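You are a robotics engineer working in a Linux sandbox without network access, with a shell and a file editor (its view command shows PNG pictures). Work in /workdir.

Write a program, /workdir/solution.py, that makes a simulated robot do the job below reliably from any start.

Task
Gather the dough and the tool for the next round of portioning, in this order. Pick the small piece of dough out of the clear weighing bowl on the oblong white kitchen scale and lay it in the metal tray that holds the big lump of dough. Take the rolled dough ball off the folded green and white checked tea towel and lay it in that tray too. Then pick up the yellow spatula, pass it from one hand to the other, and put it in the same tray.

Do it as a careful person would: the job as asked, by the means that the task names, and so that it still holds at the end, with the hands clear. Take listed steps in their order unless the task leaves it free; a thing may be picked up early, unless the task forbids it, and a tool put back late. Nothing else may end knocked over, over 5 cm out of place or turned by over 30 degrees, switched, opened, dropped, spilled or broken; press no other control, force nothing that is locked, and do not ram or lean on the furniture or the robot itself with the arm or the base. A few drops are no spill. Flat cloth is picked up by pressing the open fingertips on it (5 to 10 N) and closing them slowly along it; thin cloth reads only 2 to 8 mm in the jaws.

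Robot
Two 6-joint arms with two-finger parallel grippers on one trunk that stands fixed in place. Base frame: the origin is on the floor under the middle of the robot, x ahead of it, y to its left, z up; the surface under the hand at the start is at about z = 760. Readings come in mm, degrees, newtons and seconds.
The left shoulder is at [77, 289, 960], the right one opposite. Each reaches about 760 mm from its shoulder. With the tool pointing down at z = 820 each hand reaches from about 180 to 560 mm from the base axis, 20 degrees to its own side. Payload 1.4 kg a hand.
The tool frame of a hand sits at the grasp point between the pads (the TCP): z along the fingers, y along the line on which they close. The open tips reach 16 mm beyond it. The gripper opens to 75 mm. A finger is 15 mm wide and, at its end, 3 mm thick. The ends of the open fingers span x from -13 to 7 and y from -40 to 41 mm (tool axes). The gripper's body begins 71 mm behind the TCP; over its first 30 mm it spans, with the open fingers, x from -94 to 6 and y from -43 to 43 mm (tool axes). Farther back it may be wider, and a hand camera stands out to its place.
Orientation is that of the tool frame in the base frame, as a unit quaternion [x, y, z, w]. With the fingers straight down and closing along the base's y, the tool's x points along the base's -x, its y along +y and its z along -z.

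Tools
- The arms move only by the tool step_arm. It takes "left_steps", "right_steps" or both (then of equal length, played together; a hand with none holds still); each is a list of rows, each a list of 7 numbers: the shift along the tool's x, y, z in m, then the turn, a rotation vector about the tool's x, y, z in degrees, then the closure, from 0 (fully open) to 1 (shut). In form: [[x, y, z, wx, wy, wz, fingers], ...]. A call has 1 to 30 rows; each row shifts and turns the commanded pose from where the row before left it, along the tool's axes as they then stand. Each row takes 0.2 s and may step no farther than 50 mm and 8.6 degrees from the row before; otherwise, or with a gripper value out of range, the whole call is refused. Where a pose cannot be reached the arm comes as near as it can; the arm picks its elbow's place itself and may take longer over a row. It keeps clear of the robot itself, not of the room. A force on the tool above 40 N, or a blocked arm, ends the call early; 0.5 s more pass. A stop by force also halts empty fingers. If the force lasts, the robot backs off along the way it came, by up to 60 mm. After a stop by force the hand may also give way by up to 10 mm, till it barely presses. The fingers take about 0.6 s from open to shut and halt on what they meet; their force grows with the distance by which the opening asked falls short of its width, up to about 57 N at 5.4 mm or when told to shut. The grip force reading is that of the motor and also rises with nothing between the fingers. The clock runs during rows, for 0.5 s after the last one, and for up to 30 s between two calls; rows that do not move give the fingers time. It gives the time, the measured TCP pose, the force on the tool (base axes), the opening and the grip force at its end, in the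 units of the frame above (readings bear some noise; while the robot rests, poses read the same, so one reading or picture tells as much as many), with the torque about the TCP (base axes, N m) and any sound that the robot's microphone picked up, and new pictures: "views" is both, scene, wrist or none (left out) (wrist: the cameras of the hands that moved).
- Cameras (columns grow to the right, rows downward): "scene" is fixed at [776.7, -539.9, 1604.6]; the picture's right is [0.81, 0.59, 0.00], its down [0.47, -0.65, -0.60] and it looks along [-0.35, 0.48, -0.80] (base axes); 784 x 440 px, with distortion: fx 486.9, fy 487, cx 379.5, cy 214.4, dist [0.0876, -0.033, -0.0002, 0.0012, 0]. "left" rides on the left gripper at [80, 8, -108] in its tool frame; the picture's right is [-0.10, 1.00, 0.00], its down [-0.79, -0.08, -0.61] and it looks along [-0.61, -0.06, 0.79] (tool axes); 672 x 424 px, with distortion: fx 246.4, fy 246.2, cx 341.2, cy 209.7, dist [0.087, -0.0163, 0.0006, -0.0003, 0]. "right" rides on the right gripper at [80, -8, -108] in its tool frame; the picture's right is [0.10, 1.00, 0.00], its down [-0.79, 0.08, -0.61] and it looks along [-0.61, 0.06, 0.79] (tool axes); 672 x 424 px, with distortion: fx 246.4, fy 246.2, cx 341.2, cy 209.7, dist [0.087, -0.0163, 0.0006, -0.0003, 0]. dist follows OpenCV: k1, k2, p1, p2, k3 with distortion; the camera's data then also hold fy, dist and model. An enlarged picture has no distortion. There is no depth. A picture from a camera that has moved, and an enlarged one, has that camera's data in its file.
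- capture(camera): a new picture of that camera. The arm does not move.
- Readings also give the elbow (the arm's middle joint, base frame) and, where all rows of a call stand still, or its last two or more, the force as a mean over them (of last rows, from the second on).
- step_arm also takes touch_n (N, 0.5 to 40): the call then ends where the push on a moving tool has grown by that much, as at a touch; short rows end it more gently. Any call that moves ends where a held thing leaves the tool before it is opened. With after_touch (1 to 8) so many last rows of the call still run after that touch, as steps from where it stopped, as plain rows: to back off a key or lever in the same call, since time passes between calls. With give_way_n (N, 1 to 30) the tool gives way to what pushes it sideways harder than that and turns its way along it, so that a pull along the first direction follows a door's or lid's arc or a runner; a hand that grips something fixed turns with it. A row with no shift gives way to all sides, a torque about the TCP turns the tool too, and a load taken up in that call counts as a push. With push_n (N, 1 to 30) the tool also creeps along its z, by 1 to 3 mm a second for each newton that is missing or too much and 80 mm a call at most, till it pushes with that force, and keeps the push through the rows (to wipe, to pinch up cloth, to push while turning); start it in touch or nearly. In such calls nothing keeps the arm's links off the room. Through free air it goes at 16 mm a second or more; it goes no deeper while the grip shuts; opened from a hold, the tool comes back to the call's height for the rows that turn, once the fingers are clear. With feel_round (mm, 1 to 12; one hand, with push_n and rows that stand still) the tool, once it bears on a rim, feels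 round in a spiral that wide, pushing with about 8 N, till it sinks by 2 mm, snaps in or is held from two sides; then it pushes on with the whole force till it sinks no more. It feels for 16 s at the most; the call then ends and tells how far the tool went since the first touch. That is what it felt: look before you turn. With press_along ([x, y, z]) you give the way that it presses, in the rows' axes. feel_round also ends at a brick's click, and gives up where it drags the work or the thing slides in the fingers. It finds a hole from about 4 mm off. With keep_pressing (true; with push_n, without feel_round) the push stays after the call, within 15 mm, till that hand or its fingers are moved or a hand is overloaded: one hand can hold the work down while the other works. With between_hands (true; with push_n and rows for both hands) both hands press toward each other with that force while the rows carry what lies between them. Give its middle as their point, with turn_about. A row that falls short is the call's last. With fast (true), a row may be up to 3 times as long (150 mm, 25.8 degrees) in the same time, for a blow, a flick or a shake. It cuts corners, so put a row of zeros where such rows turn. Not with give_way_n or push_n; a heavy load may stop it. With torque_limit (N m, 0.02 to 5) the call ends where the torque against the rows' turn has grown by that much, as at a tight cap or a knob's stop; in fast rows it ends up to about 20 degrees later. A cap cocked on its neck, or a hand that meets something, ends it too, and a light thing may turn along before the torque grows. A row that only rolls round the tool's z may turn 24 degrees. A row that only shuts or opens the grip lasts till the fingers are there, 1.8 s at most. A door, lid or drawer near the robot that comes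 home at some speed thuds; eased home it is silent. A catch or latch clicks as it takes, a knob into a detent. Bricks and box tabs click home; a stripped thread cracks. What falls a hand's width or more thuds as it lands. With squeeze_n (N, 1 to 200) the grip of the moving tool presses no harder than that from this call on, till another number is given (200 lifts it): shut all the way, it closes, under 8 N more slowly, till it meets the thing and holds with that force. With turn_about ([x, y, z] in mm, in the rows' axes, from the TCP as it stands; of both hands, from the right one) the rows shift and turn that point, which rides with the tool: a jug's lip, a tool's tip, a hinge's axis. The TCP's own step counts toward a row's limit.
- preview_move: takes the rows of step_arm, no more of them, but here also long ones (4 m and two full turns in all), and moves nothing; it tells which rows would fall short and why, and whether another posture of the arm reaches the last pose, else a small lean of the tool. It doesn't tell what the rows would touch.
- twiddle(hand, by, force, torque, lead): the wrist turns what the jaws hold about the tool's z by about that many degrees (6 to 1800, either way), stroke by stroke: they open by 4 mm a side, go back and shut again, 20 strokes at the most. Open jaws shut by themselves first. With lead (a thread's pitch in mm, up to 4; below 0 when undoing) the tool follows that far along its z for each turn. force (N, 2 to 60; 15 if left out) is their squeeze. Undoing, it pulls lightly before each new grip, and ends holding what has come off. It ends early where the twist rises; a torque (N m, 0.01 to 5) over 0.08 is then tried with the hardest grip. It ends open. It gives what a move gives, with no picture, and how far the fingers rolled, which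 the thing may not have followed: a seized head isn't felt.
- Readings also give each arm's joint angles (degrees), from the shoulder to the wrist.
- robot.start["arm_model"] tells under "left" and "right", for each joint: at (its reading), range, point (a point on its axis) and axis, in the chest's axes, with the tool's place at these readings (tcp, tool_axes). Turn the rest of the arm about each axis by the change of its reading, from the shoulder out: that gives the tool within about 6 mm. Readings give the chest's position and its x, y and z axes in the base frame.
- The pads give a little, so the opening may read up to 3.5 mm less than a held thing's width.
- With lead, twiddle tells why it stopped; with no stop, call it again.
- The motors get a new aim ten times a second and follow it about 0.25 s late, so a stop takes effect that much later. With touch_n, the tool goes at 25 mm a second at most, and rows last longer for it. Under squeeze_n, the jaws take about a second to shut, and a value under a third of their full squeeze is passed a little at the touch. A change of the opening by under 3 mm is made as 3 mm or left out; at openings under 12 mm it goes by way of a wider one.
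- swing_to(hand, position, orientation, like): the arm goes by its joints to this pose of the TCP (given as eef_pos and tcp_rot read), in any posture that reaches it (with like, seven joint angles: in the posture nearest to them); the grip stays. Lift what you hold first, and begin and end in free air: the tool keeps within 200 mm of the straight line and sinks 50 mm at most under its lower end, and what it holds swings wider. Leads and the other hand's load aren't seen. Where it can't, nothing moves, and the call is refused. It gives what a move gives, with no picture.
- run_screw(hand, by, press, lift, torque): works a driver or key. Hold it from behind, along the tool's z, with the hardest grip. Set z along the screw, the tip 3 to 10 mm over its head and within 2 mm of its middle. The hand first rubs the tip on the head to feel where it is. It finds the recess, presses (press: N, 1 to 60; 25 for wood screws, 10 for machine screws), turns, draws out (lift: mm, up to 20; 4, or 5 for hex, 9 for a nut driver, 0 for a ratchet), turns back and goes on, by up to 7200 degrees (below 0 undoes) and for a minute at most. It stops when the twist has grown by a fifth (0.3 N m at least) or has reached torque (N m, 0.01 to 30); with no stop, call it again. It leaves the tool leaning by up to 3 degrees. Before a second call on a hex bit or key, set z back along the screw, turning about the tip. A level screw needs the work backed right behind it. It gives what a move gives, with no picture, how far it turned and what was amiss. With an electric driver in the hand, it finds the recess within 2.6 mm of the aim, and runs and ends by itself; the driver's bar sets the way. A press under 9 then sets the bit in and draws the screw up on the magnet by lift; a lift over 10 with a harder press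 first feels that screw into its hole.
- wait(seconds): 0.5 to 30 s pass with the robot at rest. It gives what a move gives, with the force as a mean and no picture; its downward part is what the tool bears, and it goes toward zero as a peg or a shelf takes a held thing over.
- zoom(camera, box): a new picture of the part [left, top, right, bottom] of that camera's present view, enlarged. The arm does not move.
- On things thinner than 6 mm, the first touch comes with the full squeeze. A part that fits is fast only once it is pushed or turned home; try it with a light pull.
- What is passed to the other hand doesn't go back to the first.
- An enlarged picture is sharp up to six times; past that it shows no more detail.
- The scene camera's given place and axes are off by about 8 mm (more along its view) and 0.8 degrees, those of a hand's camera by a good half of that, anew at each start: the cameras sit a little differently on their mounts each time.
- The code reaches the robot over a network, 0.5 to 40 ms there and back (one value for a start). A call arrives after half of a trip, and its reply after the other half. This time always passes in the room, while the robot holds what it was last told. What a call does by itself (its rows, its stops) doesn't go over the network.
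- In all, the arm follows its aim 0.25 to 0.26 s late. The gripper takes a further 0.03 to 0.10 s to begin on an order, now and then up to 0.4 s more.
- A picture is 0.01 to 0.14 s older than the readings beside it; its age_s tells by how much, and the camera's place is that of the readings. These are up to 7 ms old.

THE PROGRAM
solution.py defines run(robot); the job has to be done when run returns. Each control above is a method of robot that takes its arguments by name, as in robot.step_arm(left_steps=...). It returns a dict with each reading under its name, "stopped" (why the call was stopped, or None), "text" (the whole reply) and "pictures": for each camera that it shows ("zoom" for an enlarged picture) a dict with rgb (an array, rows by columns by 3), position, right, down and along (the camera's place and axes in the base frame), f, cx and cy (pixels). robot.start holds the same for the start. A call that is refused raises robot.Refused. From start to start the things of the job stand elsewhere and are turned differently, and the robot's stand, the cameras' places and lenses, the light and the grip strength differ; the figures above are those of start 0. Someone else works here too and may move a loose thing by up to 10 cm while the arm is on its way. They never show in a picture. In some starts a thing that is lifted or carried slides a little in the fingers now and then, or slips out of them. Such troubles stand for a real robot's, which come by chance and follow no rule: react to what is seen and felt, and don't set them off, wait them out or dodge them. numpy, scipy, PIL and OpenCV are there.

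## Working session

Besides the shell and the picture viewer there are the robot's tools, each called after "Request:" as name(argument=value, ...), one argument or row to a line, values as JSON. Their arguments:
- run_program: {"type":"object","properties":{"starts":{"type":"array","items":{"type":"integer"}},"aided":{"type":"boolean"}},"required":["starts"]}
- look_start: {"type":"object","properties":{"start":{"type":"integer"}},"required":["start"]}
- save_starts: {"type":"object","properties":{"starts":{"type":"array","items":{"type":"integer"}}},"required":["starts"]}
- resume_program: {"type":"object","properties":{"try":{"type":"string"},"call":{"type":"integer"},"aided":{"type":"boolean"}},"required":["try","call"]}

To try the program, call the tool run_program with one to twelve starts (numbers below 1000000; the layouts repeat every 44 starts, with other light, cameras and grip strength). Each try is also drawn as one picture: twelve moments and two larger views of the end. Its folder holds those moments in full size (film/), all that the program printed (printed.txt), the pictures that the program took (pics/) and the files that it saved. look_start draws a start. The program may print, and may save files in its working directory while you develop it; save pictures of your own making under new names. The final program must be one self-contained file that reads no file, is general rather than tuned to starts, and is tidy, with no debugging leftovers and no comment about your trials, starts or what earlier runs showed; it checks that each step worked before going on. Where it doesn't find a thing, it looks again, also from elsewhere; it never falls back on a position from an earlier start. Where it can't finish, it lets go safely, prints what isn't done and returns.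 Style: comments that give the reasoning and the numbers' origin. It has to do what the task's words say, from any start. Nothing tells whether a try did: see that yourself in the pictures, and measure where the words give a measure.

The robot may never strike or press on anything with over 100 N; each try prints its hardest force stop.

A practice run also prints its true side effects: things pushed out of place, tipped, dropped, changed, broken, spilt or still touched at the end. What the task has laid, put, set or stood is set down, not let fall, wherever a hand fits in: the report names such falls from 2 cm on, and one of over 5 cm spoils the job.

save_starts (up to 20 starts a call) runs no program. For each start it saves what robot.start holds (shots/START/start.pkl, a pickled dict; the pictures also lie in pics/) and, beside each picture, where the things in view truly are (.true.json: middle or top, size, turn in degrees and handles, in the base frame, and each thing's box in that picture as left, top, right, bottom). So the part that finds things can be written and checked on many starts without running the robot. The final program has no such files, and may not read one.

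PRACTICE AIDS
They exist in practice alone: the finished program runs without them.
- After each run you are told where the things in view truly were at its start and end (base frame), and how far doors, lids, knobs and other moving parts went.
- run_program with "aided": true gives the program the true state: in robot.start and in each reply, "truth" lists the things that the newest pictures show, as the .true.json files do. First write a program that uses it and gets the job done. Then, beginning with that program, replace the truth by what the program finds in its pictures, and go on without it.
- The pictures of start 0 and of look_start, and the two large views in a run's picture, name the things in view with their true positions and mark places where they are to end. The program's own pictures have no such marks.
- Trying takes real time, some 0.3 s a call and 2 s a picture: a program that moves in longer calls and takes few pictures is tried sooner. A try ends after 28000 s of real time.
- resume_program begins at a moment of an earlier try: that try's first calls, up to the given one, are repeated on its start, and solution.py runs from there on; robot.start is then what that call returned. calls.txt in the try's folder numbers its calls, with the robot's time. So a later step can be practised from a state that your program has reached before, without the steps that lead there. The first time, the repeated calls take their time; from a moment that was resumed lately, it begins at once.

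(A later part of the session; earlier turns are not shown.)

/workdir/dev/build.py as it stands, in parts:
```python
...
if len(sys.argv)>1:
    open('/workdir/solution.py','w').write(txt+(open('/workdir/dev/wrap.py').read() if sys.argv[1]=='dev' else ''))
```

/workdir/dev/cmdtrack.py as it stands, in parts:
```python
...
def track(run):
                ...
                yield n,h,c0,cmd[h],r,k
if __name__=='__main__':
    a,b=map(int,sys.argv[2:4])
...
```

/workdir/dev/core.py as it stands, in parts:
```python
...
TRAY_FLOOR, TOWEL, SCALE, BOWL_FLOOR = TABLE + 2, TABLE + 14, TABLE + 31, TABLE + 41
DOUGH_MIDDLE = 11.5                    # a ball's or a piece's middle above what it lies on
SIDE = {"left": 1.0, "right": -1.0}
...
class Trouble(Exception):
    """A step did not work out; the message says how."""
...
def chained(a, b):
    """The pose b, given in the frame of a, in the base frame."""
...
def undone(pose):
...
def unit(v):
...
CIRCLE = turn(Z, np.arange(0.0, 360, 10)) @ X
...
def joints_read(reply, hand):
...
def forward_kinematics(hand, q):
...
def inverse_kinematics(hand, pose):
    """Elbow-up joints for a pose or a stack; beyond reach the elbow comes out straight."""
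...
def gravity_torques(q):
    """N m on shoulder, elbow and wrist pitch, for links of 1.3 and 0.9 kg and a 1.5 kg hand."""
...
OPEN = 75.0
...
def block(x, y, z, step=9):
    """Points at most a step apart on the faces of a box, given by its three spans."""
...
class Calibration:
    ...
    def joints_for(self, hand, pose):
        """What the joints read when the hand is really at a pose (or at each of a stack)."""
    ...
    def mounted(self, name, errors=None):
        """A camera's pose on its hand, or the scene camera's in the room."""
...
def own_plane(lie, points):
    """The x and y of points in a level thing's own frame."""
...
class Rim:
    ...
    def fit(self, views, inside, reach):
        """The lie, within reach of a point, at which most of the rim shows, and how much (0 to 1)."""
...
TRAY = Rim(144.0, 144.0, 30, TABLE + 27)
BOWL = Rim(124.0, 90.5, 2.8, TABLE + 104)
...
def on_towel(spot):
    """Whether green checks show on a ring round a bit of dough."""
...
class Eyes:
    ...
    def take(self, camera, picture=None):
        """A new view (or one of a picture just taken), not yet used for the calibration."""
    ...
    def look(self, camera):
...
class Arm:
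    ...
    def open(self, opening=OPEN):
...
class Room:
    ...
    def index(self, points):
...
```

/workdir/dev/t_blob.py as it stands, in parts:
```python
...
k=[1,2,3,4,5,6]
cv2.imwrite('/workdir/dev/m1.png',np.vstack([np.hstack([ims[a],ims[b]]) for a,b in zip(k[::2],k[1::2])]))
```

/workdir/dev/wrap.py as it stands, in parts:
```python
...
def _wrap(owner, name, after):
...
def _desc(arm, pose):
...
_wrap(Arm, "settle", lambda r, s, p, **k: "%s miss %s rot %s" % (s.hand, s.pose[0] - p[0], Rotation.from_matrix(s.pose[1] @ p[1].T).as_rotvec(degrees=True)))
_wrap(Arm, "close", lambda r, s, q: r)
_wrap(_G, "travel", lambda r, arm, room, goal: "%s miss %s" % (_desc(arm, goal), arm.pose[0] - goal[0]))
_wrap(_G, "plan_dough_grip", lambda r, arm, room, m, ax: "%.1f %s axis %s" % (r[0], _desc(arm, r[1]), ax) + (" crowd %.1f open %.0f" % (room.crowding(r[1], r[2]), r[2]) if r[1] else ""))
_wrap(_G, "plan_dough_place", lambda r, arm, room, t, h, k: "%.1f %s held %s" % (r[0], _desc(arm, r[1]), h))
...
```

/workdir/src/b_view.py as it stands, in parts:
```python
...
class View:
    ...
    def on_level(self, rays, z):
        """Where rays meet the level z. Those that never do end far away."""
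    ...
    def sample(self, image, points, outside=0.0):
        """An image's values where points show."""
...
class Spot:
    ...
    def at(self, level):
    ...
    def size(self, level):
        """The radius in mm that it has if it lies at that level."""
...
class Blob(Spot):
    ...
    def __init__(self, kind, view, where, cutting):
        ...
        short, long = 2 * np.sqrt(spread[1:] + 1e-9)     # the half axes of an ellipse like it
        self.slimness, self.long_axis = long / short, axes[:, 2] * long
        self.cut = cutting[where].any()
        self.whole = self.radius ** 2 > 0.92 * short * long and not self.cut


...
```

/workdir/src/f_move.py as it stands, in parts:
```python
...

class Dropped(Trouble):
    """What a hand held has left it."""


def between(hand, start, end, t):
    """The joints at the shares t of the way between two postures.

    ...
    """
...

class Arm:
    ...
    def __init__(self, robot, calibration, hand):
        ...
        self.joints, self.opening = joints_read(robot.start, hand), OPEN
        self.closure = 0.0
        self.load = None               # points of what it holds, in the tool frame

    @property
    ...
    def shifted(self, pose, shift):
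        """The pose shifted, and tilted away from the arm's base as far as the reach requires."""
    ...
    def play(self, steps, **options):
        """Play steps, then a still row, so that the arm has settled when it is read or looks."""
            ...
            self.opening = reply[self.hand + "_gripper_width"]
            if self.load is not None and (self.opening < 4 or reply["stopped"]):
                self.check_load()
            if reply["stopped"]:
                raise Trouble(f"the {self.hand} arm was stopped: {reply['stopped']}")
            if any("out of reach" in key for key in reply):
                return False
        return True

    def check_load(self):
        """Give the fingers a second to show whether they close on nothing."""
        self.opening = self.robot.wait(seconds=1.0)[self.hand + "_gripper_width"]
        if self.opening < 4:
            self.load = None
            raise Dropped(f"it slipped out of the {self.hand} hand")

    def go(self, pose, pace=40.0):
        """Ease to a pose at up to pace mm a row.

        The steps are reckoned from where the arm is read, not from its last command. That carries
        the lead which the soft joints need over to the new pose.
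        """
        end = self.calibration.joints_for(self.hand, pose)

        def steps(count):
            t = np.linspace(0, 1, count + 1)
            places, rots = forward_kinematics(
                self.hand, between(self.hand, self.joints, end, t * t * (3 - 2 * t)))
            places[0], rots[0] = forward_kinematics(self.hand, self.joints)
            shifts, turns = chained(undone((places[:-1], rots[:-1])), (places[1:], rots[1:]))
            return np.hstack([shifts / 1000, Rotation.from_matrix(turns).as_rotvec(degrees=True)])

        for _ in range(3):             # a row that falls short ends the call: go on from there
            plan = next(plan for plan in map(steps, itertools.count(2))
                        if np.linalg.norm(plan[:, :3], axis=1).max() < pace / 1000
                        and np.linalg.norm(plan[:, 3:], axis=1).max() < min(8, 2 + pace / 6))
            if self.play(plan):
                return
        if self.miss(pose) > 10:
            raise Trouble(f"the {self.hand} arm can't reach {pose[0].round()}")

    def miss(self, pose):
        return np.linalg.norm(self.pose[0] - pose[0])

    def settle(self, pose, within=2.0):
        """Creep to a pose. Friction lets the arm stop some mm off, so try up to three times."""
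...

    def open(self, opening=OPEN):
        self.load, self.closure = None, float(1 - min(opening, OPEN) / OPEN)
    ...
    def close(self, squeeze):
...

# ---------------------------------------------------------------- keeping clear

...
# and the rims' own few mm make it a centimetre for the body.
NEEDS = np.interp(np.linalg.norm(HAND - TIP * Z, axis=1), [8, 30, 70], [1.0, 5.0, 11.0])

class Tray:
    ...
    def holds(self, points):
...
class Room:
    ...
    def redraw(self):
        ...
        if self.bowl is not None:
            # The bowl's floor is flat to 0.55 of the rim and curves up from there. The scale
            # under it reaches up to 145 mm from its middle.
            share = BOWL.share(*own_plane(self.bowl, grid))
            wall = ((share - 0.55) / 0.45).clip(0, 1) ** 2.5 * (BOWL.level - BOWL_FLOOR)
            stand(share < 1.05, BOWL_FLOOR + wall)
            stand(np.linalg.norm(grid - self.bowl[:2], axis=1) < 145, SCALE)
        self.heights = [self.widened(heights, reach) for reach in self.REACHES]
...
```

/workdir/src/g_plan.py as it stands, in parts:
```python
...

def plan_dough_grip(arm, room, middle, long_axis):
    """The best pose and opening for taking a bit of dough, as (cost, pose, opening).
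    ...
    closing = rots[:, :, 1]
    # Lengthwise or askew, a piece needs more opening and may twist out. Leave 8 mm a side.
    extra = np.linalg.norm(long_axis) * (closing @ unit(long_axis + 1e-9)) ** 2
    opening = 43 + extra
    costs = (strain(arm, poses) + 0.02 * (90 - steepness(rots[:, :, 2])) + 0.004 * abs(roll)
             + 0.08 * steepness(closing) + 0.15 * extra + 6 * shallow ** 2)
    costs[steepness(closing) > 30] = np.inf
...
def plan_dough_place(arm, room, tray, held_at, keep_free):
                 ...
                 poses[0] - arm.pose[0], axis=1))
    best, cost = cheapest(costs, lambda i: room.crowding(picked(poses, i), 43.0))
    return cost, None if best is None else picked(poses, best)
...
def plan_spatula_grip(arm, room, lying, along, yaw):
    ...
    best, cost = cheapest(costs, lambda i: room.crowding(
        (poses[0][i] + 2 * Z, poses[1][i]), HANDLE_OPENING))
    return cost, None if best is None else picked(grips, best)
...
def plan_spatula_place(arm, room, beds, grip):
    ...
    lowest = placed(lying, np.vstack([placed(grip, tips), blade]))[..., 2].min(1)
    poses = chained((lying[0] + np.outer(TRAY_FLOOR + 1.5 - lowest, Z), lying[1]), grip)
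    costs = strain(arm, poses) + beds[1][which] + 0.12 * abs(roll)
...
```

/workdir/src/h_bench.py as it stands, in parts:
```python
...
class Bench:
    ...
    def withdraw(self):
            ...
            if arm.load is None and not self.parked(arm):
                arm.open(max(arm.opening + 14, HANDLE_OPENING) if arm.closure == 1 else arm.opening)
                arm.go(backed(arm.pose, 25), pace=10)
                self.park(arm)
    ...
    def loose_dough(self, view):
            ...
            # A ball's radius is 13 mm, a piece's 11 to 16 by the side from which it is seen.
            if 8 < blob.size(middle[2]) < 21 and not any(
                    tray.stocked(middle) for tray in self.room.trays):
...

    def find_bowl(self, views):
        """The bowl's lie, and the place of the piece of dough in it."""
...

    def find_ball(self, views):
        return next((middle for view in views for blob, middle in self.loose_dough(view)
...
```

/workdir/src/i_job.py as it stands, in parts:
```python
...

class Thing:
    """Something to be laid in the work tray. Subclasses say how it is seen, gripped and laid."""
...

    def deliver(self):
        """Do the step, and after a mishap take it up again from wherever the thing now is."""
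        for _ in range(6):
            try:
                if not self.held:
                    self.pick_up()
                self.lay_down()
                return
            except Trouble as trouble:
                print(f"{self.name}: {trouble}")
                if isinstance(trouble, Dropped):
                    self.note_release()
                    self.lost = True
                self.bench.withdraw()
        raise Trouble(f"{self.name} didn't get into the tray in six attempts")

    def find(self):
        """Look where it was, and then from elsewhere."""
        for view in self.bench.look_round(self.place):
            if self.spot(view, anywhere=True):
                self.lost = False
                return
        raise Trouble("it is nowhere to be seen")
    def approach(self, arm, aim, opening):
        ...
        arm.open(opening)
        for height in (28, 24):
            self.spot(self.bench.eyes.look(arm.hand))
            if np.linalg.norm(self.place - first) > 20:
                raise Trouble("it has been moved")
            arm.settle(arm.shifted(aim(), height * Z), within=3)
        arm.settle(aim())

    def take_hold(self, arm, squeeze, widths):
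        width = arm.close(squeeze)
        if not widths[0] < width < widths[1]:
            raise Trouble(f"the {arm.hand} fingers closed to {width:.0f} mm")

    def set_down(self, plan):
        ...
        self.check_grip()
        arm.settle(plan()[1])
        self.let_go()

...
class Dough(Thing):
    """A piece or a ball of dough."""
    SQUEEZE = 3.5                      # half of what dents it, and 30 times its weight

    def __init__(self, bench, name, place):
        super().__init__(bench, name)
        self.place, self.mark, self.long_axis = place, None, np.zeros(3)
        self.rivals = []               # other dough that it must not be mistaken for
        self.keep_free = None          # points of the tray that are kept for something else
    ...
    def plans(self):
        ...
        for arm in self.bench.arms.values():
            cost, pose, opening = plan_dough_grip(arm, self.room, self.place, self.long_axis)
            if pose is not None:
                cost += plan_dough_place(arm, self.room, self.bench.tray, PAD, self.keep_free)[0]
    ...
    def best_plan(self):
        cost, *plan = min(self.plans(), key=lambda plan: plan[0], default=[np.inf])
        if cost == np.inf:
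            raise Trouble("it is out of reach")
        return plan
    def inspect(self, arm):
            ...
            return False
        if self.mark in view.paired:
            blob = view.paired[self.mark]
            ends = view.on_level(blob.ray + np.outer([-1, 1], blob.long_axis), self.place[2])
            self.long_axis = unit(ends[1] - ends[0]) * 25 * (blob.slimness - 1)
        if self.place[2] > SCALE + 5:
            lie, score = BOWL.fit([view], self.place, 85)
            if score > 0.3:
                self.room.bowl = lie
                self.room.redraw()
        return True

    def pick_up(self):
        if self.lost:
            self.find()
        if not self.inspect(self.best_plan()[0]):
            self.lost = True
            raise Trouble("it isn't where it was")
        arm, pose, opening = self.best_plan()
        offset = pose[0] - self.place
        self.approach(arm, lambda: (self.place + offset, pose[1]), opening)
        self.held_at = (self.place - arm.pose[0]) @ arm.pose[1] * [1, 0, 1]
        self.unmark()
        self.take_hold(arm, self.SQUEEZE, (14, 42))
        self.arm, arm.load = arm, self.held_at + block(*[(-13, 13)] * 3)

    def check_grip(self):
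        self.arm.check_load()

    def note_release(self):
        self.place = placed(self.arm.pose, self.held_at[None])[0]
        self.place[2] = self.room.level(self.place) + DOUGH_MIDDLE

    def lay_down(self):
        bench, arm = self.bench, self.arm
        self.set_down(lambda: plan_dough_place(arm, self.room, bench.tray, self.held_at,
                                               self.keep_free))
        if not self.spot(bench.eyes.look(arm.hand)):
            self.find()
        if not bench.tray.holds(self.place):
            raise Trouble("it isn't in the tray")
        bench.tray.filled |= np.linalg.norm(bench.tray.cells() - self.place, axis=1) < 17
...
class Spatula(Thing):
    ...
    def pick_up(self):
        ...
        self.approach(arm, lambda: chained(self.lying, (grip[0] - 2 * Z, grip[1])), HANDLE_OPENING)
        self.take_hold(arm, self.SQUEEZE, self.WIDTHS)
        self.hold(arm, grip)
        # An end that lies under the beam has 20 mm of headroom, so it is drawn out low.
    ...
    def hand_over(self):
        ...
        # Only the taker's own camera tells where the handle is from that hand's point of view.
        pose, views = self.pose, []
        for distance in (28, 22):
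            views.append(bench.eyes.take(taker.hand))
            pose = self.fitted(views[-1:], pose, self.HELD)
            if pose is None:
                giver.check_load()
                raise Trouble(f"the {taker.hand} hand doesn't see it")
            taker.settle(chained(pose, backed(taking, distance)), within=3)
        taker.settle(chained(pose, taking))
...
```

Request:
run_program(
  starts=[0,3],
  aided=true,
)

```text
start 0: the program ran to its end; ended at 240 s after 162 calls; force stops 0; side effects: none; picture: runs/011_start0/film.png
truly, at the start (base frame, mm): dough piece middle [643.0, -336.0, 812.0]; work tray top [608.0, -81.0, 763.0], turned -86.0 degrees; dough ball middle [380.0, -230.0, 786.0]; spatula middle [259.0, 87.0, 763.0], turned -172.0 degrees; work tray middle [608.0, -81.0, 774.0], turned -86.0 degrees; folded tea towel middle [355.0, -205.0, 768.0], turned -90.0 degrees; dough ball middle [514.0, 148.0, 773.0]; dough ball middle [561.0, 145.0, 774.0]; dough ball middle [574.0, 97.0, 774.0]; dough ball middle [561.0, 195.0, 772.0]; dough ball middle [561.0, 239.0, 774.0]; tray of dough balls middle [566.0, 226.0, 774.0], turned -87.0 degrees; dough ball middle [604.0, 148.0, 772.0]; scale zero button middle [532.0, -328.0, 787.0], slid to -0.0 (shut 0.0, open 2.0); dough ball middle [620.0, 101.0, 773.0]; dough ball middle [607.0, 197.0, 773.0]
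truly, at the end (base frame, mm): dough piece middle [643.0, -336.0, 812.0]; work tray top [608.0, -81.0, 763.0], turned -86.0 degrees; dough ball middle [380.0, -230.0, 786.0]; spatula middle [259.0, 87.0, 763.0], turned -172.0 degrees; work tray middle [608.0, -81.0, 774.0], turned -86.0 degrees; folded tea towel middle [355.0, -205.0, 768.0], turned -90.0 degrees; dough ball middle [514.0, 148.0, 773.0]; dough ball middle [574.0, 97.0, 774.0]; dough piece middle [601.0, -21.0, 770.0]; dough ball middle [561.0, 145.0, 774.0]; dough piece middle [617.0, -97.0, 773.0]; dough ball middle [561.0, 195.0, 772.0]; dough ball middle [620.0, 101.0, 773.0]; dough ball middle [604.0, 148.0, 772.0]; dough piece middle [637.0, -125.0, 771.0]; dough piece middle [647.0, -100.0, 772.0]
truly, parts that move: scale zero button slides from 0 (shut) to 2 (open) mm: -0 at the start, -0 to -0 on the way, -0 at the end; scale power button slides from 0 (shut) to 2 (open) mm: -0 at the start, -0 to -0 on the way, -0 at the end

start 3: the program ran to its end; ended at 240 s after 162 calls; force stops 0; side effects: none; picture: runs/011_start3/film.png
truly, at the start (base frame, mm): dough piece middle [643.0, -336.0, 812.0]; work tray top [608.0, -81.0, 763.0], turned -86.0 degrees; dough ball middle [380.0, -230.0, 786.0]; spatula middle [258.0, 62.0, 763.0], turned -76.0 degrees; work tray middle [608.0, -81.0, 774.0], turned -86.0 degrees; folded tea towel middle [355.0, -205.0, 768.0], turned -90.0 degrees; scale zero button middle [532.0, -329.0, 787.0], slid to -0.0 (shut 0.0, open 2.0); scale power button middle [604.0, -277.0, 787.0], slid to -0.0 (shut 0.0, open 2.0); dough ball middle [514.0, 147.0, 773.0]; weighing bowl middle [622.0, -379.0, 833.0], turned -144.0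 degrees; kitchen scale middle [604.0, -354.0, 780.0], turned -144.0 degrees; dough piece middle [617.0, -97.0, 773.0]; dough piece middle [637.0, -126.0, 771.0]; dough ball middle [562.0, 144.0, 774.0]; dough piece middle [647.0, -100.0, 772.0]; dough piece middle [601.0, -21.0, 770.0]
truly, at the end (base frame, mm): dough piece middle [643.0, -336.0, 812.0]; work tray top [608.0, -81.0, 763.0], turned -86.0 degrees; dough ball middle [380.0, -230.0, 786.0]; spatula middle [258.0, 62.0, 763.0], turned -76.0 degrees; work tray middle [608.0, -81.0, 774.0], turned -86.0 degrees; folded tea towel middle [355.0, -205.0, 768.0], turned -90.0 degrees; dough ball middle [514.0, 147.0, 773.0]; dough piece middle [601.0, -21.0, 770.0]; dough ball middle [574.0, 97.0, 774.0]; dough ball middle [562.0, 144.0, 774.0]; dough piece middle [617.0, -97.0, 773.0]; dough ball middle [620.0, 101.0, 773.0]; dough ball middle [561.0, 195.0, 772.0]; dough piece middle [637.0, -126.0, 771.0]; dough ball middle [604.0, 148.0, 772.0]; dough piece middle [647.0, -100.0, 772.0]
truly, parts that move: scale zero button slides from 0 (shut) to 2 (open) mm: -0 at the start, -0 to -0 on the way, -0 at the end; scale power button slides from 0 (shut) to 2 (open) mm: -0 at the start, -0 to -0 on the way, -0 at the end
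```

```bash
cd /workdir && cat > dev/fric.py <<'EOF'
from cmd import *
EOF
mv dev/cmd.py dev/cmdtrack.py; cat > dev/fric.py <<'EOF'
from cmdtrack import *
np.set_printoptions(precision=2,suppress=True,linewidth=220)
def load(run,h):
    out=[]
    for n,hh,c0,c,r,k in track(run):
        if hh!=h: continue
        P=[c0]
        for row in k[h+'_steps']: P.append(chained(P[-1],(np.array(row[:3])*1000,Rotation.from_rotvec(row[3:6],degrees=True).as_matrix())))
        P=(np.array([p[0] for p in P]),np.array([p[1] for p in P])); out.append((P,joints_read(r,h),r))
    return out
if __name__=='__main__':
    import matplotlib; matplotlib.use('Agg'); import matplotlib.pyplot as plt
    fig,ax=plt.subplots(4,6,figsize=(19,11)); i=0
    for run in ('011_start0','011_start3'):
        for h in SIDE:
            D=load(run,h); Q=np.array([d[1] for d in D]); C=np.array([inverse_kinematics(h,d[0])[-1] for d in D])
            for j in range(6):
                ax[i,j].scatter(np.diff(Q[:,j]).clip(-3,3),(C-Q)[1:,j],c=np.arange(len(Q)-1),s=12,cmap='jet'); ax[i,j].grid()
            i+=1
    plt.tight_layout(); plt.savefig('/workdir/dev/m1.png',dpi=85)
EOF
cd dev && python fric.py
```

```text
Traceback (most recent call last):
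  File "/workdir/dev/fric.py", line 12, in <module>
    import matplotlib; matplotlib.use('Agg'); import matplotlib.pyplot as plt
    ^^^^^^^^^^^^^^^^^
ModuleNotFoundError: No module named 'matplotlib'
```

```bash
cd /workdir/dev && python - <<'EOF'
t=open('fric.py').read(); t=t[:t.index("if __name__")]+'''
def scat(x,y,c,xr,yr,title):
    im=np.full((250,280,3),255,np.uint8); f=lambda a,b:(int((a+xr)/2/xr*279),int((yr-b)/2/yr*249))
    for v in np.arange(-int(yr*2)/2,yr,0.5): cv2.line(im,f(-xr,v),f(xr,v),(0,0,0) if abs(v)<.01 else (220,220,220))
    cv2.line(im,f(0,-yr),f(0,yr),(0,0,0)); col=cv2.applyColorMap((np.array(c)*255/max(c)).astype(np.uint8)[:,None],cv2.COLORMAP_JET)[:,0]
    for a,b,k in zip(x,y,col): cv2.circle(im,f(a,np.clip(b,-yr,yr)),2,tuple(map(int,k)),-1)
    cv2.putText(im,title,(3,12),0,0.4,(0,0,0)); cv2.rectangle(im,(0,0),(279,249),(0,0,0)); return im
if __name__=='__main__':
    rows=[]
    for run in ('011_start0','011_start3'):
        for h in SIDE:
            D=load(run,h); Q=np.array([d[1] for d in D]); C=np.array([inverse_kinematics(h,d[0])[-1] for d in D])
            rows.append(np.hstack([scat(np.diff(Q[:,j]).clip(-2.9,2.9),(C-Q)[1:,j],np.arange(len(Q)-1),3,2.5,f'{run} {h} j{j}') for j in range(6)]))
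    cv2.imwrite('m1.png',np.vstack(rows))
'''
open('fric.py','w').write(t)
EOF
python fric.py
```

```text
(no output)
```

View /workdir/dev/m1.png

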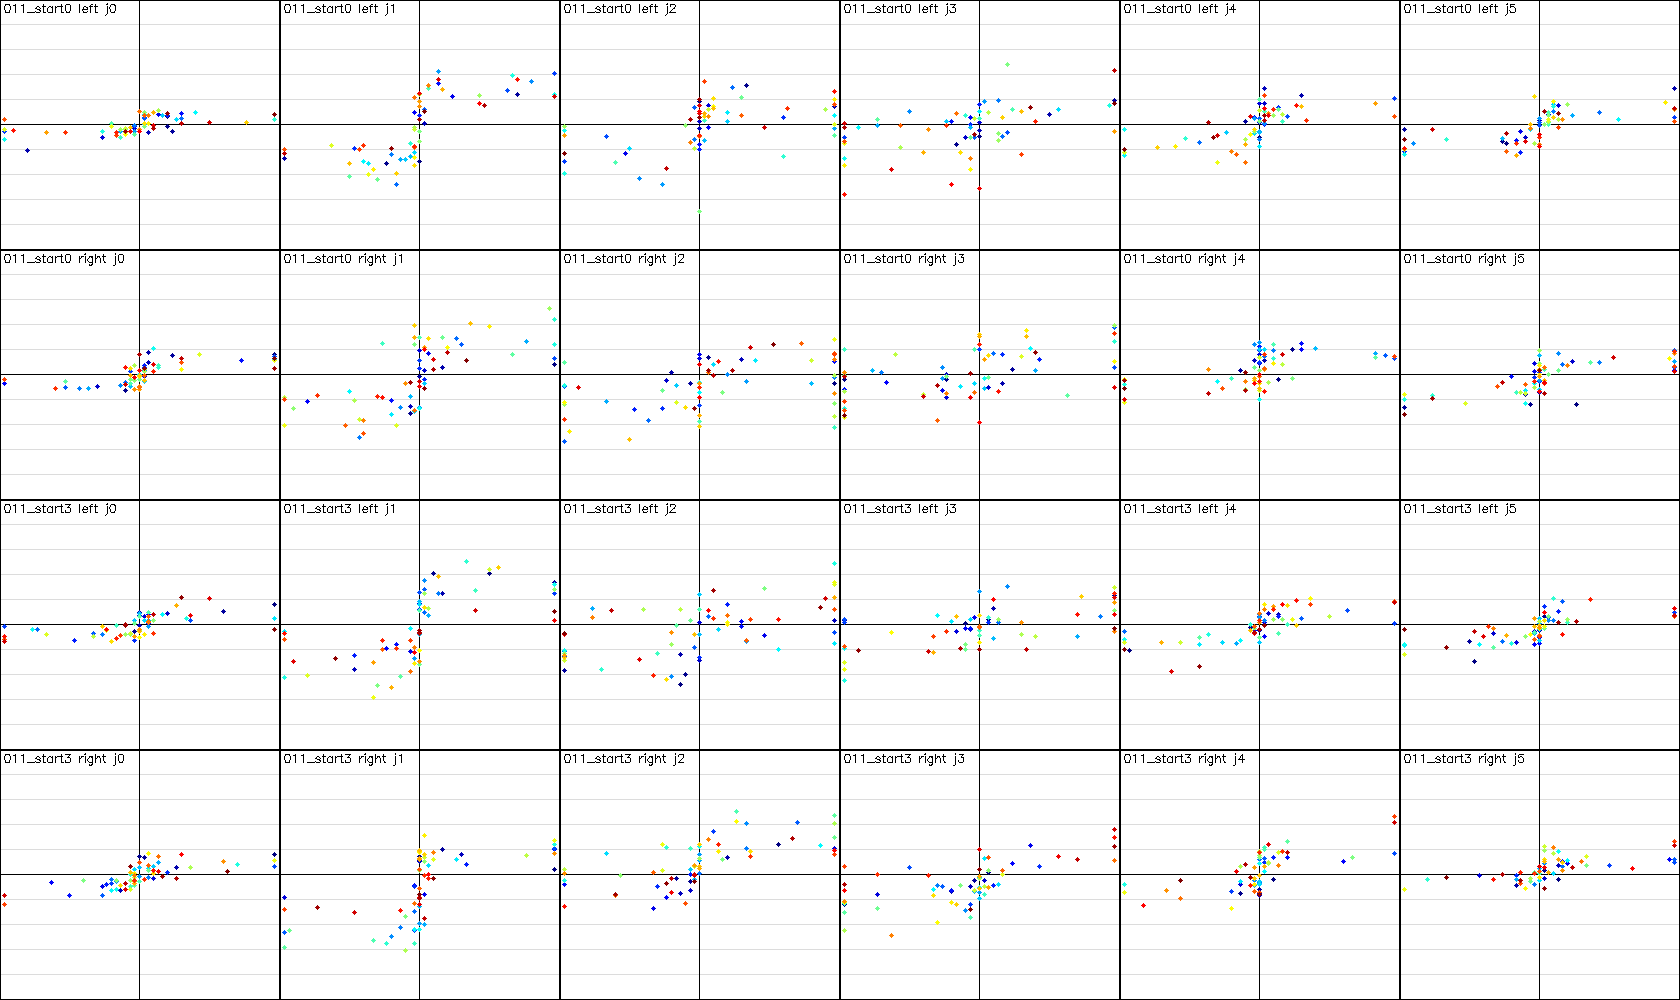

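```bash
cd /workdir/dev && cat > fric2.py <<'EOF'
from fric import *
def predict(D,h,x,Cs):
    d0,d1,b,g=x[:6],np.r_[0,x[6:9],0,0],x[9:15],np.r_[0,x[15:18],0,0]
    out=[]
    for k in range(1,len(D)):
        q=D[k-1][1].copy()
        for c in Cs[k][1:]:
            tau=gravity_torques(c); d=abs(d0+d1*abs(tau)); a=c+b+g*tau
            q=q.clip(a-d,a+d)
        out.append(q)
    return np.array(out)
for run in ('011_start0','011_start3'):
    R=pickle.load(open(f'/workdir/runs/{run}/rec.pkl','rb'))
    print('creep',np.array([[np.linalg.norm(np.array(R[i][2][h+'_eef_pos'])-R[i-1][2][h+'_eef_pos']) for h in SIDE] for i in range(len(R)) if R[i][0]=='wait']).max(1).round(1))
    for h in SIDE:
        D=load(run,h); Q=np.array([d[1] for d in D]); Cs=[inverse_kinematics(h,d[0]) for d in D]
        Pr=np.array([d[2][h+'_eef_pos'] for d in D])
        def res(x):
            q=predict(D,h,x,Cs); return np.r_[(forward_kinematics(h,q)[0]-Pr[1:]).ravel(),(q-Q[1:]).ravel()*2,x[15:]*3]
        x=least_squares(res,np.r_[.2,.4,.3,.3,.3,.3,.05,.05,.0,np.zeros(9)],diff_step=1e-2,x_scale=0.1,max_nfev=15).x
        q=predict(D,h,x,Cs); e=forward_kinematics(h,q)[0]-Pr[1:]; raw=np.array([d[0][0][-1] for d in D])[1:]-Pr[1:]
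        print(run,h,'d0',x[:6],'d1',x[6:9],'b',x[9:15],'g',x[15:]); print('   raw sd',raw.std(0),'max',abs(raw).max(0),'model sd',e.std(0),'max',abs(e).max(0),'joint sd',(q-Q[1:]).std(0))
        x=np.r_[.18,.35,.3,.25,.3,.25,.06,.05,0,np.zeros(9)]; e=forward_kinematics(h,predict(D,h,x,Cs))[0]-Pr[1:]; print('   generic',e.mean(0),e.std(0),abs(e).max(0))
EOF
python fric2.py
```

```text
creep [0.1 0.1 0.4 0.3 0.4 0.1 0.2 2.4 0.2 1.6 0.  0.3 0.2 0.1 0.3 0.1 0.2 0.1 1.1 0.1 0.1 0.1 0.2 2.2 0.2 1.3 0.1 0.4 0.1 0.4]
011_start0 left d0 [0.14 0.12 0.59 0.23 0.37 0.31] d1 [ 0.07 -0.02  0.06] b [ 0.01 -0.05  0.12 -0.09  0.03  0.06] g [0.01 0.01 0.14]
   raw sd [1.27 1.33 4.37] max [ 3.69  4.1  10.73] model sd [0.63 0.79 1.37] max [1.42 1.7  5.07] joint sd [0.11 0.16 0.3  0.37 0.17 0.15]
   generic [ 0.36 -0.44  0.81] [0.81 0.92 1.65] [2.   3.15 5.46]
011_start0 right d0 [ 0.22 -0.06 -0.32  0.2   0.32  0.36] d1 [0.08 0.14 0.26] b [-0.05  0.22 -0.53 -0.08 -0.03  0.09] g [-0.02  0.15 -0.05]
   raw sd [1.27 1.46 4.88] max [ 3.67  4.17 12.33] model sd [0.78 0.75 1.5 ] max [1.8  2.21 5.93] joint sd [0.11 0.22 0.38 0.32 0.16 0.16]
   generic [0.3  0.56 1.23] [1.06 0.93 1.92] [2.56 2.69 5.8 ]
creep [0.1 0.1 0.1 0.2 0.1 0.1 0.1 0.2 0.1 0.1 0.1 0.4 0.  0.1 0.1 0.1 0.1 0.2 0.4 0.2 0.3 0.1 0.1 0.2 0.4 0.1 0.1 0.1 0.2 0.2]
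011_start3 left d0 [0.17 0.12 0.75 0.16 0.2  0.22] d1 [ 0.07 -0.07  0.16] b [-0.01  0.23  0.13  0.03  0.11  0.08] g [-0.02  0.01 -0.17]
   raw sd [1.48 1.44 4.86] max [ 5.34  4.26 11.37] model sd [0.83 0.91 1.56] max [1.95 2.45 5.28] joint sd [0.12 0.22 0.4  0.33 0.18 0.14]
   generic [ 0.55 -0.49  0.68] [1.07 1.05 2.02] [3.17 2.62 5.18]
011_start3 right d0 [0.21 0.27 0.59 0.21 0.34 0.19] d1 [ 0.05 -0.03  0.13] b [ 0.03  0.13 -0.33  0.07 -0.16 -0.06] g [ 0.01  0.03 -0.01]
   raw sd [1.24 1.38 4.94] max [ 3.72  2.9  10.7 ] model sd [0.73 0.74 1.03] max [2.11 1.92 2.83] joint sd [0.13 0.15 0.26 0.28 0.19 0.14]
   generic [-0.41 -0.1   0.35] [0.97 0.89 1.67] [2.82 2.29 4.9 ]
```

```bash
cd /workdir && grep -v "step " runs/007_start0/log.txt | cut -c1-200 | sed -n '78,100p'; python dev/mont.py dev/m1.png 2 780 runs/007_start0/pics/070_scene.png runs/007_start0/pics/073_right.png
```

```text
[50] look ('right', 3, 0) (0.1s)
[50] spot the piece of dough right False mark None used False [ 643.  -336.8  812.4] err [158.   65.2  47.4] (0.0s)
[53] travel right [ 223. -463. 1020.] tilt 0 q [-44.   3.  94.  86.   1.  -3.] miss [3.6 0.7 6.2] (0.0s)
[54] withdraw  (0.0s)
[55]    capture scene
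[55] look ('scene', 45, 33) (0.2s)
[55] spot the piece of dough scene True mark None used False [ 491.8 -397.9  773.5] err [6.8 4.1 8.5] (0.0s)
[55] plan_dough_grip inf  axis [-10.4  -9.4   0. ] (0.1s)
[55] plan_dough_grip 53.3 right [ 488.7 -397.9  783.6] tilt 18 q [-18.  39. 101.  23.   2. -66.] axis [-10.4  -9.4   0. ] crowd 49.3 open 52 (4.8s)
[55] plan_dough_place 2.2 right [ 587.  -164.1  785.1] tilt 20 q [14. 67. 45. 49.  1. -1.] held [-1.  0.  9.] (0.0s)
[56] travel right [ 493.3 -376.4  925. ] tilt 10 q [-10.  43.  59.  71.   1.  -1.] miss [-6.1  0.2  3.3] (0.0s)
[57]    capture right
[57] look ('right', 5, 0) (0.1s)
[57] spot the piece of dough right False mark None used False [ 491.8 -397.9  773.5] err [6.8 4.1 8.5] (0.0s)
[60] travel right [ 223. -463. 1020.] tilt 0 q [-44.   3.  94.  86.   1.  -3.] miss [ 2.9 -1.5  2.9] (0.0s)
[61] withdraw  (0.0s)
[62]    capture scene
[62] look ('scene', 46, 33) (0.1s)
[62] spot the piece of dough scene True mark None used False [ 491.8 -397.9  773.5] err [6.8 4.1 8.5] (0.0s)
[62] plan_dough_grip inf  axis [-10.4  -9.4   0. ] (0.1s)
[62] plan_dough_grip 53.3 right [ 488.7 -397.9  783.6] tilt 18 q [-19.  39. 101.  23.   3. -66.] axis [-10.4  -9.4   0. ] crowd 49.3 open 52 (4.0s)
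[62] plan_dough_place 2.2 right [ 587.  -164.1  785.1] tilt 20 q [14. 67. 46. 49.  1. -1.] held [-1.  0.  9.] (0.0s)
[63] travel right [ 493.3 -376.4  925. ] tilt 10 q [-10.  43.  59.  71.   1.  -1.] miss [-4.8  2.2  3.8] (0.0s)
```

View /workdir/dev/m1.png

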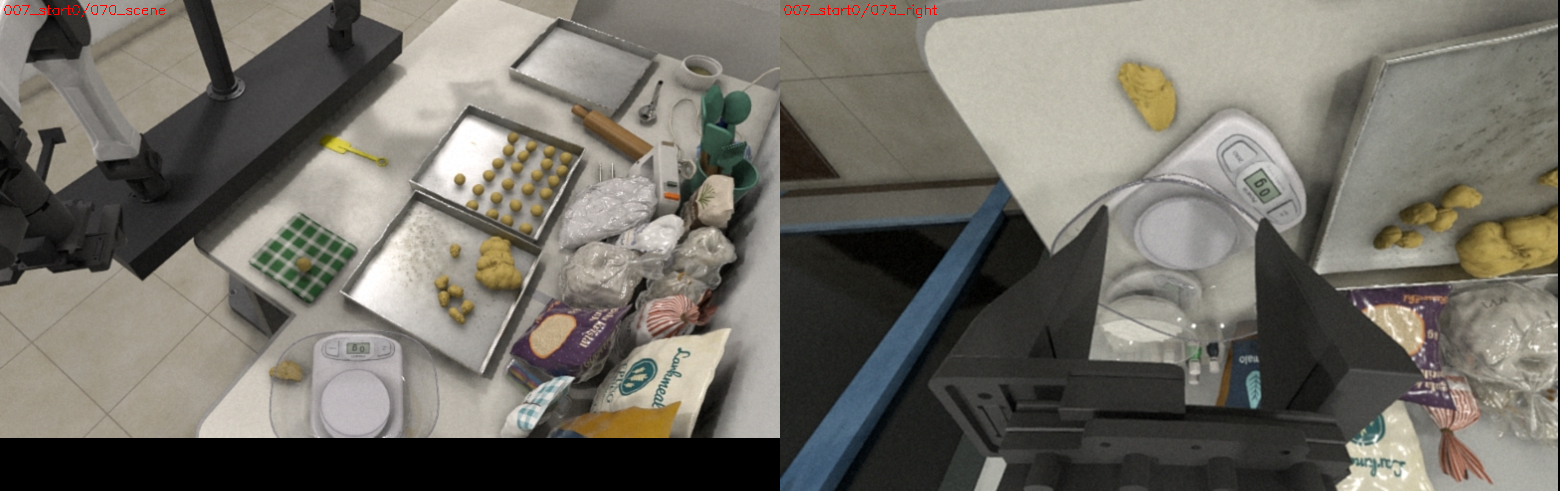

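```bash
cd /workdir && python - <<'EOF'
import json
for t in json.load(open('shots/3/pics/000_scene.true.json'))['things']:
    if t['name'] in('kitchen scale','weighing bowl'): print(t)
def sub(f,a,b):
    t=open(f).read(); assert t.count(a)==1,(f,a); open(f,'w').write(t.replace(a,b))
def cut(f,a,b,new):
    t=open(f).read(); i=t.index(a); j=t.index(b,i) if b else len(t); open(f,'w').write(t[:i]+new+t[j:])
F='src/f_move.py'
cut(F,'class Dropped(Trouble):','def between','''def dead_band(q):
    """By how many degrees friction keeps each joint behind its aim: up to 10 mm at the tips.

    Fitted to moves in free air, less 15 %, so that a joint rather stops short than overshoots.
    """
    return 0.85 * ([0.18, 0.17, 0.5, 0.2, 0.3, 0.27]
                   + abs(gravity_torques(q)) * [0, 0.07, 0.01, 0.13, 0, 0])


''')
sub(F,'''        self.closure = 0.0
''','''        self.closure = 0.0
        self.lead = np.zeros(6)        # where each joint's aim is in its dead band, -1 to 1
''')
cut(F,'''            if self.load is not None and (self.opening < 4''','''    def miss(self, pose):''','''            if reply["stopped"]:
                raise Trouble(f"the {self.hand} arm was stopped: {reply['stopped']}")
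            if any("out of reach" in key for key in reply):
                return False
        return True

    def steps_to(self, end, count):
        """Steps that ease the joints to end; the shares of the pace; the joints' leads after them.

        A joint that turns round only moves once its aim has crossed the dead band, so the aim
        jumps across. The steps start from the reading, so no error is carried on for long.
        """
        t = np.linspace(0, 1, count + 1)
        path = between(self.hand, self.joints, end, t * t * (3 - 2 * t))
        path[0], leads = self.joints, [self.lead]
        for change, band in zip(np.diff(path, axis=0), dead_band(path[1:])):
            leads.append((leads[-1] + 20 * change / band).clip(-1, 1))

        def steps(joints):
            places, rots = forward_kinematics(self.hand, joints)
            shifts, turns = chained(undone((places[:-1], rots[:-1])), (places[1:], rots[1:]))
            return np.hstack([shifts / 1000, Rotation.from_matrix(turns).as_rotvec(degrees=True)])

        return steps(path + leads * dead_band(path)), steps(path), leads[-1]

    def go(self, pose, pace=40.0):
        """Ease to a pose at up to pace mm a row."""
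        def within(steps, shift, angle):
            return (np.linalg.norm(steps.reshape(-1, 2, 3), axis=2) < [shift / 1000, angle]).all()

        end = self.calibration.joints_for(self.hand, pose)
        for _ in range(3):             # a row that falls short ends the call: go on from there
            for count in range(2, 90):
                steps, net, lead = self.steps_to(end, count)
                if within(steps, 49, 8.5) and within(net, pace, 2 + pace / 6):
                    break
            self.lead = lead
            if self.play(steps):
                return
        if self.miss(pose) > 10:
            raise Trouble(f"the {self.hand} arm can't reach {pose[0].round()}")

''')
sub(F,'''        """Steps that ease the joints to end; the shares of the pace; the joints' leads after them.
''','''        """Steps that ease the joints to end, the same without the leads, and the last lead.
''')
cut(F,'    def open(self, opening=OPEN):','# ---------------------------------------------------------------- keeping clear','''    def set_fingers(self, opening, **options):
        """Open or close to a width, and return the width at which the fingers stop."""
        self.closure = float(1 - min(opening, OPEN) / OPEN)
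        self.play(np.zeros((3, 6)), **options)
        return self.opening

    def open(self, opening=OPEN):
        self.load = None
        self.set_fingers(opening)


''')
sub(F,'''            # The bowl's floor is flat to 0.55 of the rim and curves up from there. The scale
            # under it reaches up to 145 mm from its middle.
            share = BOWL.share(*own_plane(self.bowl, grid))
''','''            # The bowl's floor is flat to 0.55 of the rim and curves up from there. The scale
            # lies crosswise under it, and its keys stand out on one side or the other.
            x, y = own_plane(self.bowl, grid)
            share = BOWL.share(x, y)
''')
sub(F,'''stand(np.linalg.norm(grid - self.bowl[:2], axis=1) < 145, SCALE)''','''stand((abs(x) < 82) & (abs(y) < 140), SCALE)''')
sub(F,'[8, 30, 70], [1.0, 5.0, 11.0])','[8, 30, 70], [2.5, 5.0, 11.0])')
V='src/b_view.py'
sub(V,'''        self.slimness, self.long_axis = long / short, axes[:, 2] * long
        self.cut = cutting[where].any()
        self.whole = self.radius ** 2 > 0.92 * short * long and not self.cut''','''        self.slimness, self.focus = long / short, axes[:, 2] * np.sqrt(long ** 2 - short ** 2)
        self.whole = self.radius ** 2 > 0.92 * short * long and not cutting[where].any()

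    def spheroid(self, level):
        """Its shape as a spheroid that lies level: the short radius and the way to a focus."""
        near, far = self.view.on_level(self.ray + np.outer([-0.1, 0.1], self.focus), level)
        return self.size(level) / np.sqrt(self.slimness), 5 * (far - near)''')
G='src/g_plan.py'
sub(G,'def plan_dough_grip(arm, room, middle, long_axis):','def plan_dough_grip(arm, room, middle, radius, focus):')
sub(G,'''    # Lengthwise or askew, a piece needs more opening and may twist out. Leave 8 mm a side.
    extra = np.linalg.norm(long_axis) * (closing @ unit(long_axis + 1e-9)) ** 2
    opening = 43 + extra
''','''    # Lengthwise or askew, a piece needs more opening and may twist out. Leave 7 mm a side.
    extra = 2 * (np.hypot(radius, closing @ focus) - radius)
    opening = 2 * radius + extra + 14
''')
sub(G,'0.15 * extra','0.3 * extra')
sub(G,'room.crowding(picked(poses, i), 43.0))','room.crowding(picked(poses, i), 38.0))')
sub(G,'(poses[0][i] + 2 * Z, poses[1][i]), HANDLE_OPENING))','(poses[0][i] + 3 * Z, poses[1][i]), HANDLE_OPENING))')
sub(G,'TRAY_FLOOR + 1.5 - lowest','TRAY_FLOOR + 3 - lowest')
B='src/h_bench.py'
cut(B,'    def find_bowl(self, views):','    def find_ball','''    def bowl_round(self, view, place):
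        """The lie of the bowl round a bit of dough, if its rim shows and stands clear of the trays."""
        lie, score = BOWL.fit([view], place, 85)
        clear = all(TRAY.share(*own_plane(tray.lie, lie)) > 1.3 for tray in self.room.trays)
        return lie if score > 0.3 and clear else None

    def find_bowl(self, views):
        """The bowl's lie, and the place of the piece of dough in it."""
        for view in views:
            for blob, middle in self.loose_dough(view):
                place = blob.at(BOWL_FLOOR + DOUGH_MIDDLE)
                if (steepness(unit(place - view.pose[0])) > 20 and not on_towel(blob)
                        and not any(tray.holds(middle) for tray in self.room.trays)
                        and (lie := self.bowl_round(view, place)) is not None):
                    return lie, place
        return None

''')
sub(B,'''                arm.open(max(arm.opening + 14, HANDLE_OPENING) if arm.closure == 1 else arm.opening)
''','''                arm.open(max(arm.opening, HANDLE_OPENING))
''')
sub(B,'if 8 < blob.size(middle[2]) < 21','if 8 < blob.size(middle[2]) < 23')
J='src/i_job.py'
cut(J,'    def deliver(self):','    def find(self):','''    def deliver(self):
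        """Do the step, and after a mishap take it up again from wherever the thing now is."""
        for _ in range(ATTEMPTS):
            try:
                if self.held:
                    self.check_grip()
                else:
                    self.pick_up()
                self.lay_down()
                return
            except Trouble as trouble:
                print(f"{self.name}: {trouble}")
                self.bench.withdraw()
        raise Trouble(f"{self.name} didn't get into the tray in {ATTEMPTS} attempts")

    def check_grip(self):
        if not self.follow_grip():
            self.note_release()
            self.arm.load, self.lost = None, True
            raise Trouble(f"it isn't in the {self.arm.hand} hand any more")

''')
sub(J,'class Thing:','ATTEMPTS = 8\n\n\nclass Thing:')
sub(J,'''        for height in (28, 24):
            self.spot(self.bench.eyes.look(arm.hand))
            if np.linalg.norm(self.place - first) > 20:
                raise Trouble("it has been moved")
            arm.settle(arm.shifted(aim(), height * Z), within=3)
        arm.settle(aim())

    def take_hold(self, arm, squeeze, widths):
        width = arm.close(squeeze)
        if not widths[0] < width < widths[1]:
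            raise Trouble(f"the {arm.hand} fingers closed to {width:.0f} mm")
''','''        for height in (28, 10):
            self.spot(self.bench.eyes.look(arm.hand))
            if np.linalg.norm(self.place - first) > 20:
                raise Trouble("it has been moved")
            if np.linalg.norm((arm.pose[0] - aim()[0])[:2]) > 4 and height < 20:
                arm.go(arm.shifted(aim(), 24 * Z), pace=8)     # get over it before coming down
            arm.go(arm.shifted(aim(), height * Z), pace=8)
        arm.settle(aim())
''')
sub(J,'''        arm.settle(plan()[1])
''','''        pose = plan()[1]
        arm.go(arm.shifted(pose, 10 * Z), pace=10)
        arm.settle(pose, within=3)
''')
sub(J,'''    SQUEEZE = 3.5                      # half of what dents it, and 30 times its weight
''','')
sub(J,'''        self.place, self.mark, self.long_axis = place, None, np.zeros(3)
''','''        self.place, self.mark = place, None
        self.radius, self.focus = 13.0, np.zeros(3)
        # Dough yields under 1 N, the least squeeze there is, so it is gripped by width instead.
        self.dent = 4.5
''')
sub(J,'''            cost, pose, opening = plan_dough_grip(arm, self.room, self.place, self.long_axis)
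''','''            cost, pose, opening = plan_dough_grip(arm, self.room, self.place, self.radius, self.focus)
''')
sub(J,'''        if cost == np.inf:
            raise Trouble("it is out of reach")''','''        if cost > 45:
            raise Trouble("no hand can get at it")''')
cut(J,'''        if self.mark in view.paired:
            blob''','''    def note_release(self):
        self.place''','''        if self.mark in view.paired:
            self.radius, self.focus = view.paired[self.mark].spheroid(self.place[2])
        if self.place[2] > SCALE + 5 and (lie := self.bench.bowl_round(view, self.place)) is not None:
            self.room.bowl = lie
            self.room.redraw()
        return True

    def chord(self, direction):
        """Its thickness through the middle."""
        along = (direction @ self.focus) ** 2 / (self.radius ** 2 + self.focus @ self.focus)
        return 2 * self.radius / np.sqrt(1 - along)

    def pick_up(self):
        if self.lost:
            self.find()
        if not self.inspect(self.best_plan()[0]):
            self.lost = True
            raise Trouble("it isn't where it was")
        arm, pose, opening = self.best_plan()
        offset = pose[0] - self.place
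        self.approach(arm, lambda: (self.place + offset, pose[1]), opening)
        self.held_at = (self.place - arm.pose[0]) @ arm.pose[1] * [1, 0, 1]
        self.unmark()
        arm.set_fingers(self.chord(pose[1][:, 1]) - self.dent)
        self.dent = min(self.dent + 1.5, 8)    # should it be needed again, then a little firmer
        self.arm, arm.load = arm, self.held_at + block(*[(-14, 14)] * 3)
        arm.go(arm.shifted(arm.pose, 30 * Z), pace=10)
        self.check_grip()

    def follow_grip(self):
        """Whether the hand's camera shows it between the fingertips; notes where it has slid to."""
        view = self.bench.eyes.take(self.arm.hand)
        view.pose = self.bench.calibration.mounted(self.arm.hand)
        for blob in view.spots:
            origin, ray = view.pose[0], view.pose[1] @ blob.ray
            distance = (self.held_at - origin) @ ray
            if blob.kind == "dough" and blob.miss(self.held_at) < 12 and 9 < blob.radius * distance < 18:
                self.held_at = (origin + distance * ray) * [1, 0, 1]
        return view.sample(view.dough, self.held_at + 5 * CIRCLE).mean() > 0.6

''')
sub(J,'''    def check_grip(self):
        """See how it now sits in the fingers."""
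        self.arm.check_load()
        pose = self.fitted([self.bench.eyes.take(self.arm.hand)], self.pose, self.HELD)
        if pose is not None:
            self.hold(self.arm, chained(undone(pose), self.arm.pose))
''','''    def clamps(self, arm):
        """Shut the fingers, or keep them shut, and tell whether they stop on the handle."""
        return self.WIDTHS[0] < arm.set_fingers(0, squeeze_n=self.SQUEEZE) < self.WIDTHS[1]

    def follow_grip(self):
        """Whether it is still in the fingers; notes how it now sits there."""
        if not self.clamps(self.arm):
            return False
        pose = self.fitted([self.bench.eyes.take(self.arm.hand)], self.pose, self.HELD)
        if pose is not None:
            self.hold(self.arm, chained(undone(pose), self.arm.pose))
        return True
''')
sub(J,'''        self.take_hold(arm, self.SQUEEZE, self.WIDTHS)
''','''        if not self.clamps(arm):
            raise Trouble(f"the {arm.hand} fingers missed the handle")
''')
sub(J,'''                giver.check_load()
                raise''','''                raise''')
sub(J,'''        giver.check_load()
        self.take_hold(taker, self.SQUEEZE, self.WIDTHS)
''','''        if not self.clamps(taker):
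            raise Trouble(f"the {taker.hand} fingers missed the handle")
''')
sub(J,'''        for distance in (28, 22):
            views.append(bench.eyes.take(taker.hand))
            pose = self.fitted(views[-1:], pose, self.HELD)
''','''        for distance in (28, 16):
            pose = self.fitted([bench.eyes.take(taker.hand)], pose, self.HELD)
''')
sub(J,'pose, views = self.pose, []','pose = self.pose')
W='dev/wrap.py'
sub(W,'''_wrap(Arm, "close", lambda r, s, q: r)''','''_wrap(Arm, "go", lambda r, s, p, *a, **k: "      miss %s" % (s.pose[0] - p[0]))
_wrap(Dough, "follow_grip", lambda r, s: "%s %s" % (r, s.held_at))
_wrap(Spatula, "follow_grip", lambda r, s: "%s grip %s %s" % (r, s.grip[0], s.grip[1][:, 2] * 57))''')
sub(W,'''lambda r, arm, room, m, ax: "%.1f %s axis %s" % (r[0], _desc(arm, r[1]), ax)''','''lambda r, arm, room, m, ra, ax: "%.1f %s radius %.1f focus %s" % (r[0], _desc(arm, r[1]), ra, ax)''')
EOF
python dev/build.py dev
```

```text
{'name': 'weighing bowl', 'centre': [622.0, -379.0, 833.0], 'size': [249.0, 182.0, 65.0], 'yaw': -144.0, 'tilt': 0, 'foot_top_z': [800.0, 865.0], 'box': [223, 310, 367, 432]}
{'name': 'kitchen scale', 'centre': [604.0, -354.0, 780.0], 'size': [155.0, 187.0, 40.0], 'yaw': -144.0, 'tilt': 0, 'foot_top_z': [760.0, 800.0], 'box': [263, 313, 358, 420]}
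```

Request:
run_program(
  starts=[0],
  aided=true,
)

```text
start 0: the program ran to its end; ended at 218 s after 118 calls; force stops 0; side effects: none; picture: runs/012_start0/film.png
truly, at the start (base frame, mm): dough piece middle [643.0, -336.0, 812.0]; work tray top [608.0, -81.0, 763.0], turned -86.0 degrees; dough ball middle [380.0, -230.0, 786.0]; spatula middle [259.0, 87.0, 763.0], turned -172.0 degrees; work tray middle [608.0, -81.0, 774.0], turned -86.0 degrees; folded tea towel middle [355.0, -205.0, 768.0], turned -90.0 degrees; dough ball middle [514.0, 148.0, 773.0]; dough ball middle [561.0, 145.0, 774.0]; dough ball middle [574.0, 97.0, 774.0]; dough ball middle [561.0, 195.0, 772.0]; dough ball middle [561.0, 239.0, 774.0]; tray of dough balls middle [566.0, 226.0, 774.0], turned -87.0 degrees; dough ball middle [604.0, 148.0, 772.0]; scale zero button middle [532.0, -328.0, 787.0], slid to -0.0 (shut 0.0, open 2.0); dough ball middle [620.0, 101.0, 773.0]; dough ball middle [607.0, 197.0, 773.0]
truly, at the end (base frame, mm): dough piece middle [594.0, -171.0, 771.0]; work tray top [608.0, -81.0, 763.0], turned -86.0 degrees; dough ball middle [514.0, -188.0, 773.0]; spatula middle [517.0, -65.0, 766.0], turned -86.0 degrees; work tray middle [608.0, -81.0, 774.0], turned -86.0 degrees; folded tea towel middle [355.0, -205.0, 768.0], turned -90.0 degrees; scale zero button middle [532.0, -328.0, 787.0], slid to -0.0 (shut 0.0, open 2.0); dough ball middle [550.0, 334.0, 774.0]; weighing bowl middle [623.0, -379.0, 833.0], turned -145.0 degrees
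truly, parts that move: scale zero button slides from 0 (shut) to 2 (open) mm: -0 at the start, -0 to -0 on the way, -0 at the end; scale power button slides from 0 (shut) to 2 (open) mm: -0 at the start, -0 to -0 on the way, -0 at the end; round scale tare button slides from 0 (shut) to 2 (open) mm: -0 at the start, -0 to -0 on the way, -0 at the end; round scale power button slides from 0 (shut) to 2 (open) mm: -0 at the start, -0 to -0 on the way, -0 at the end
```

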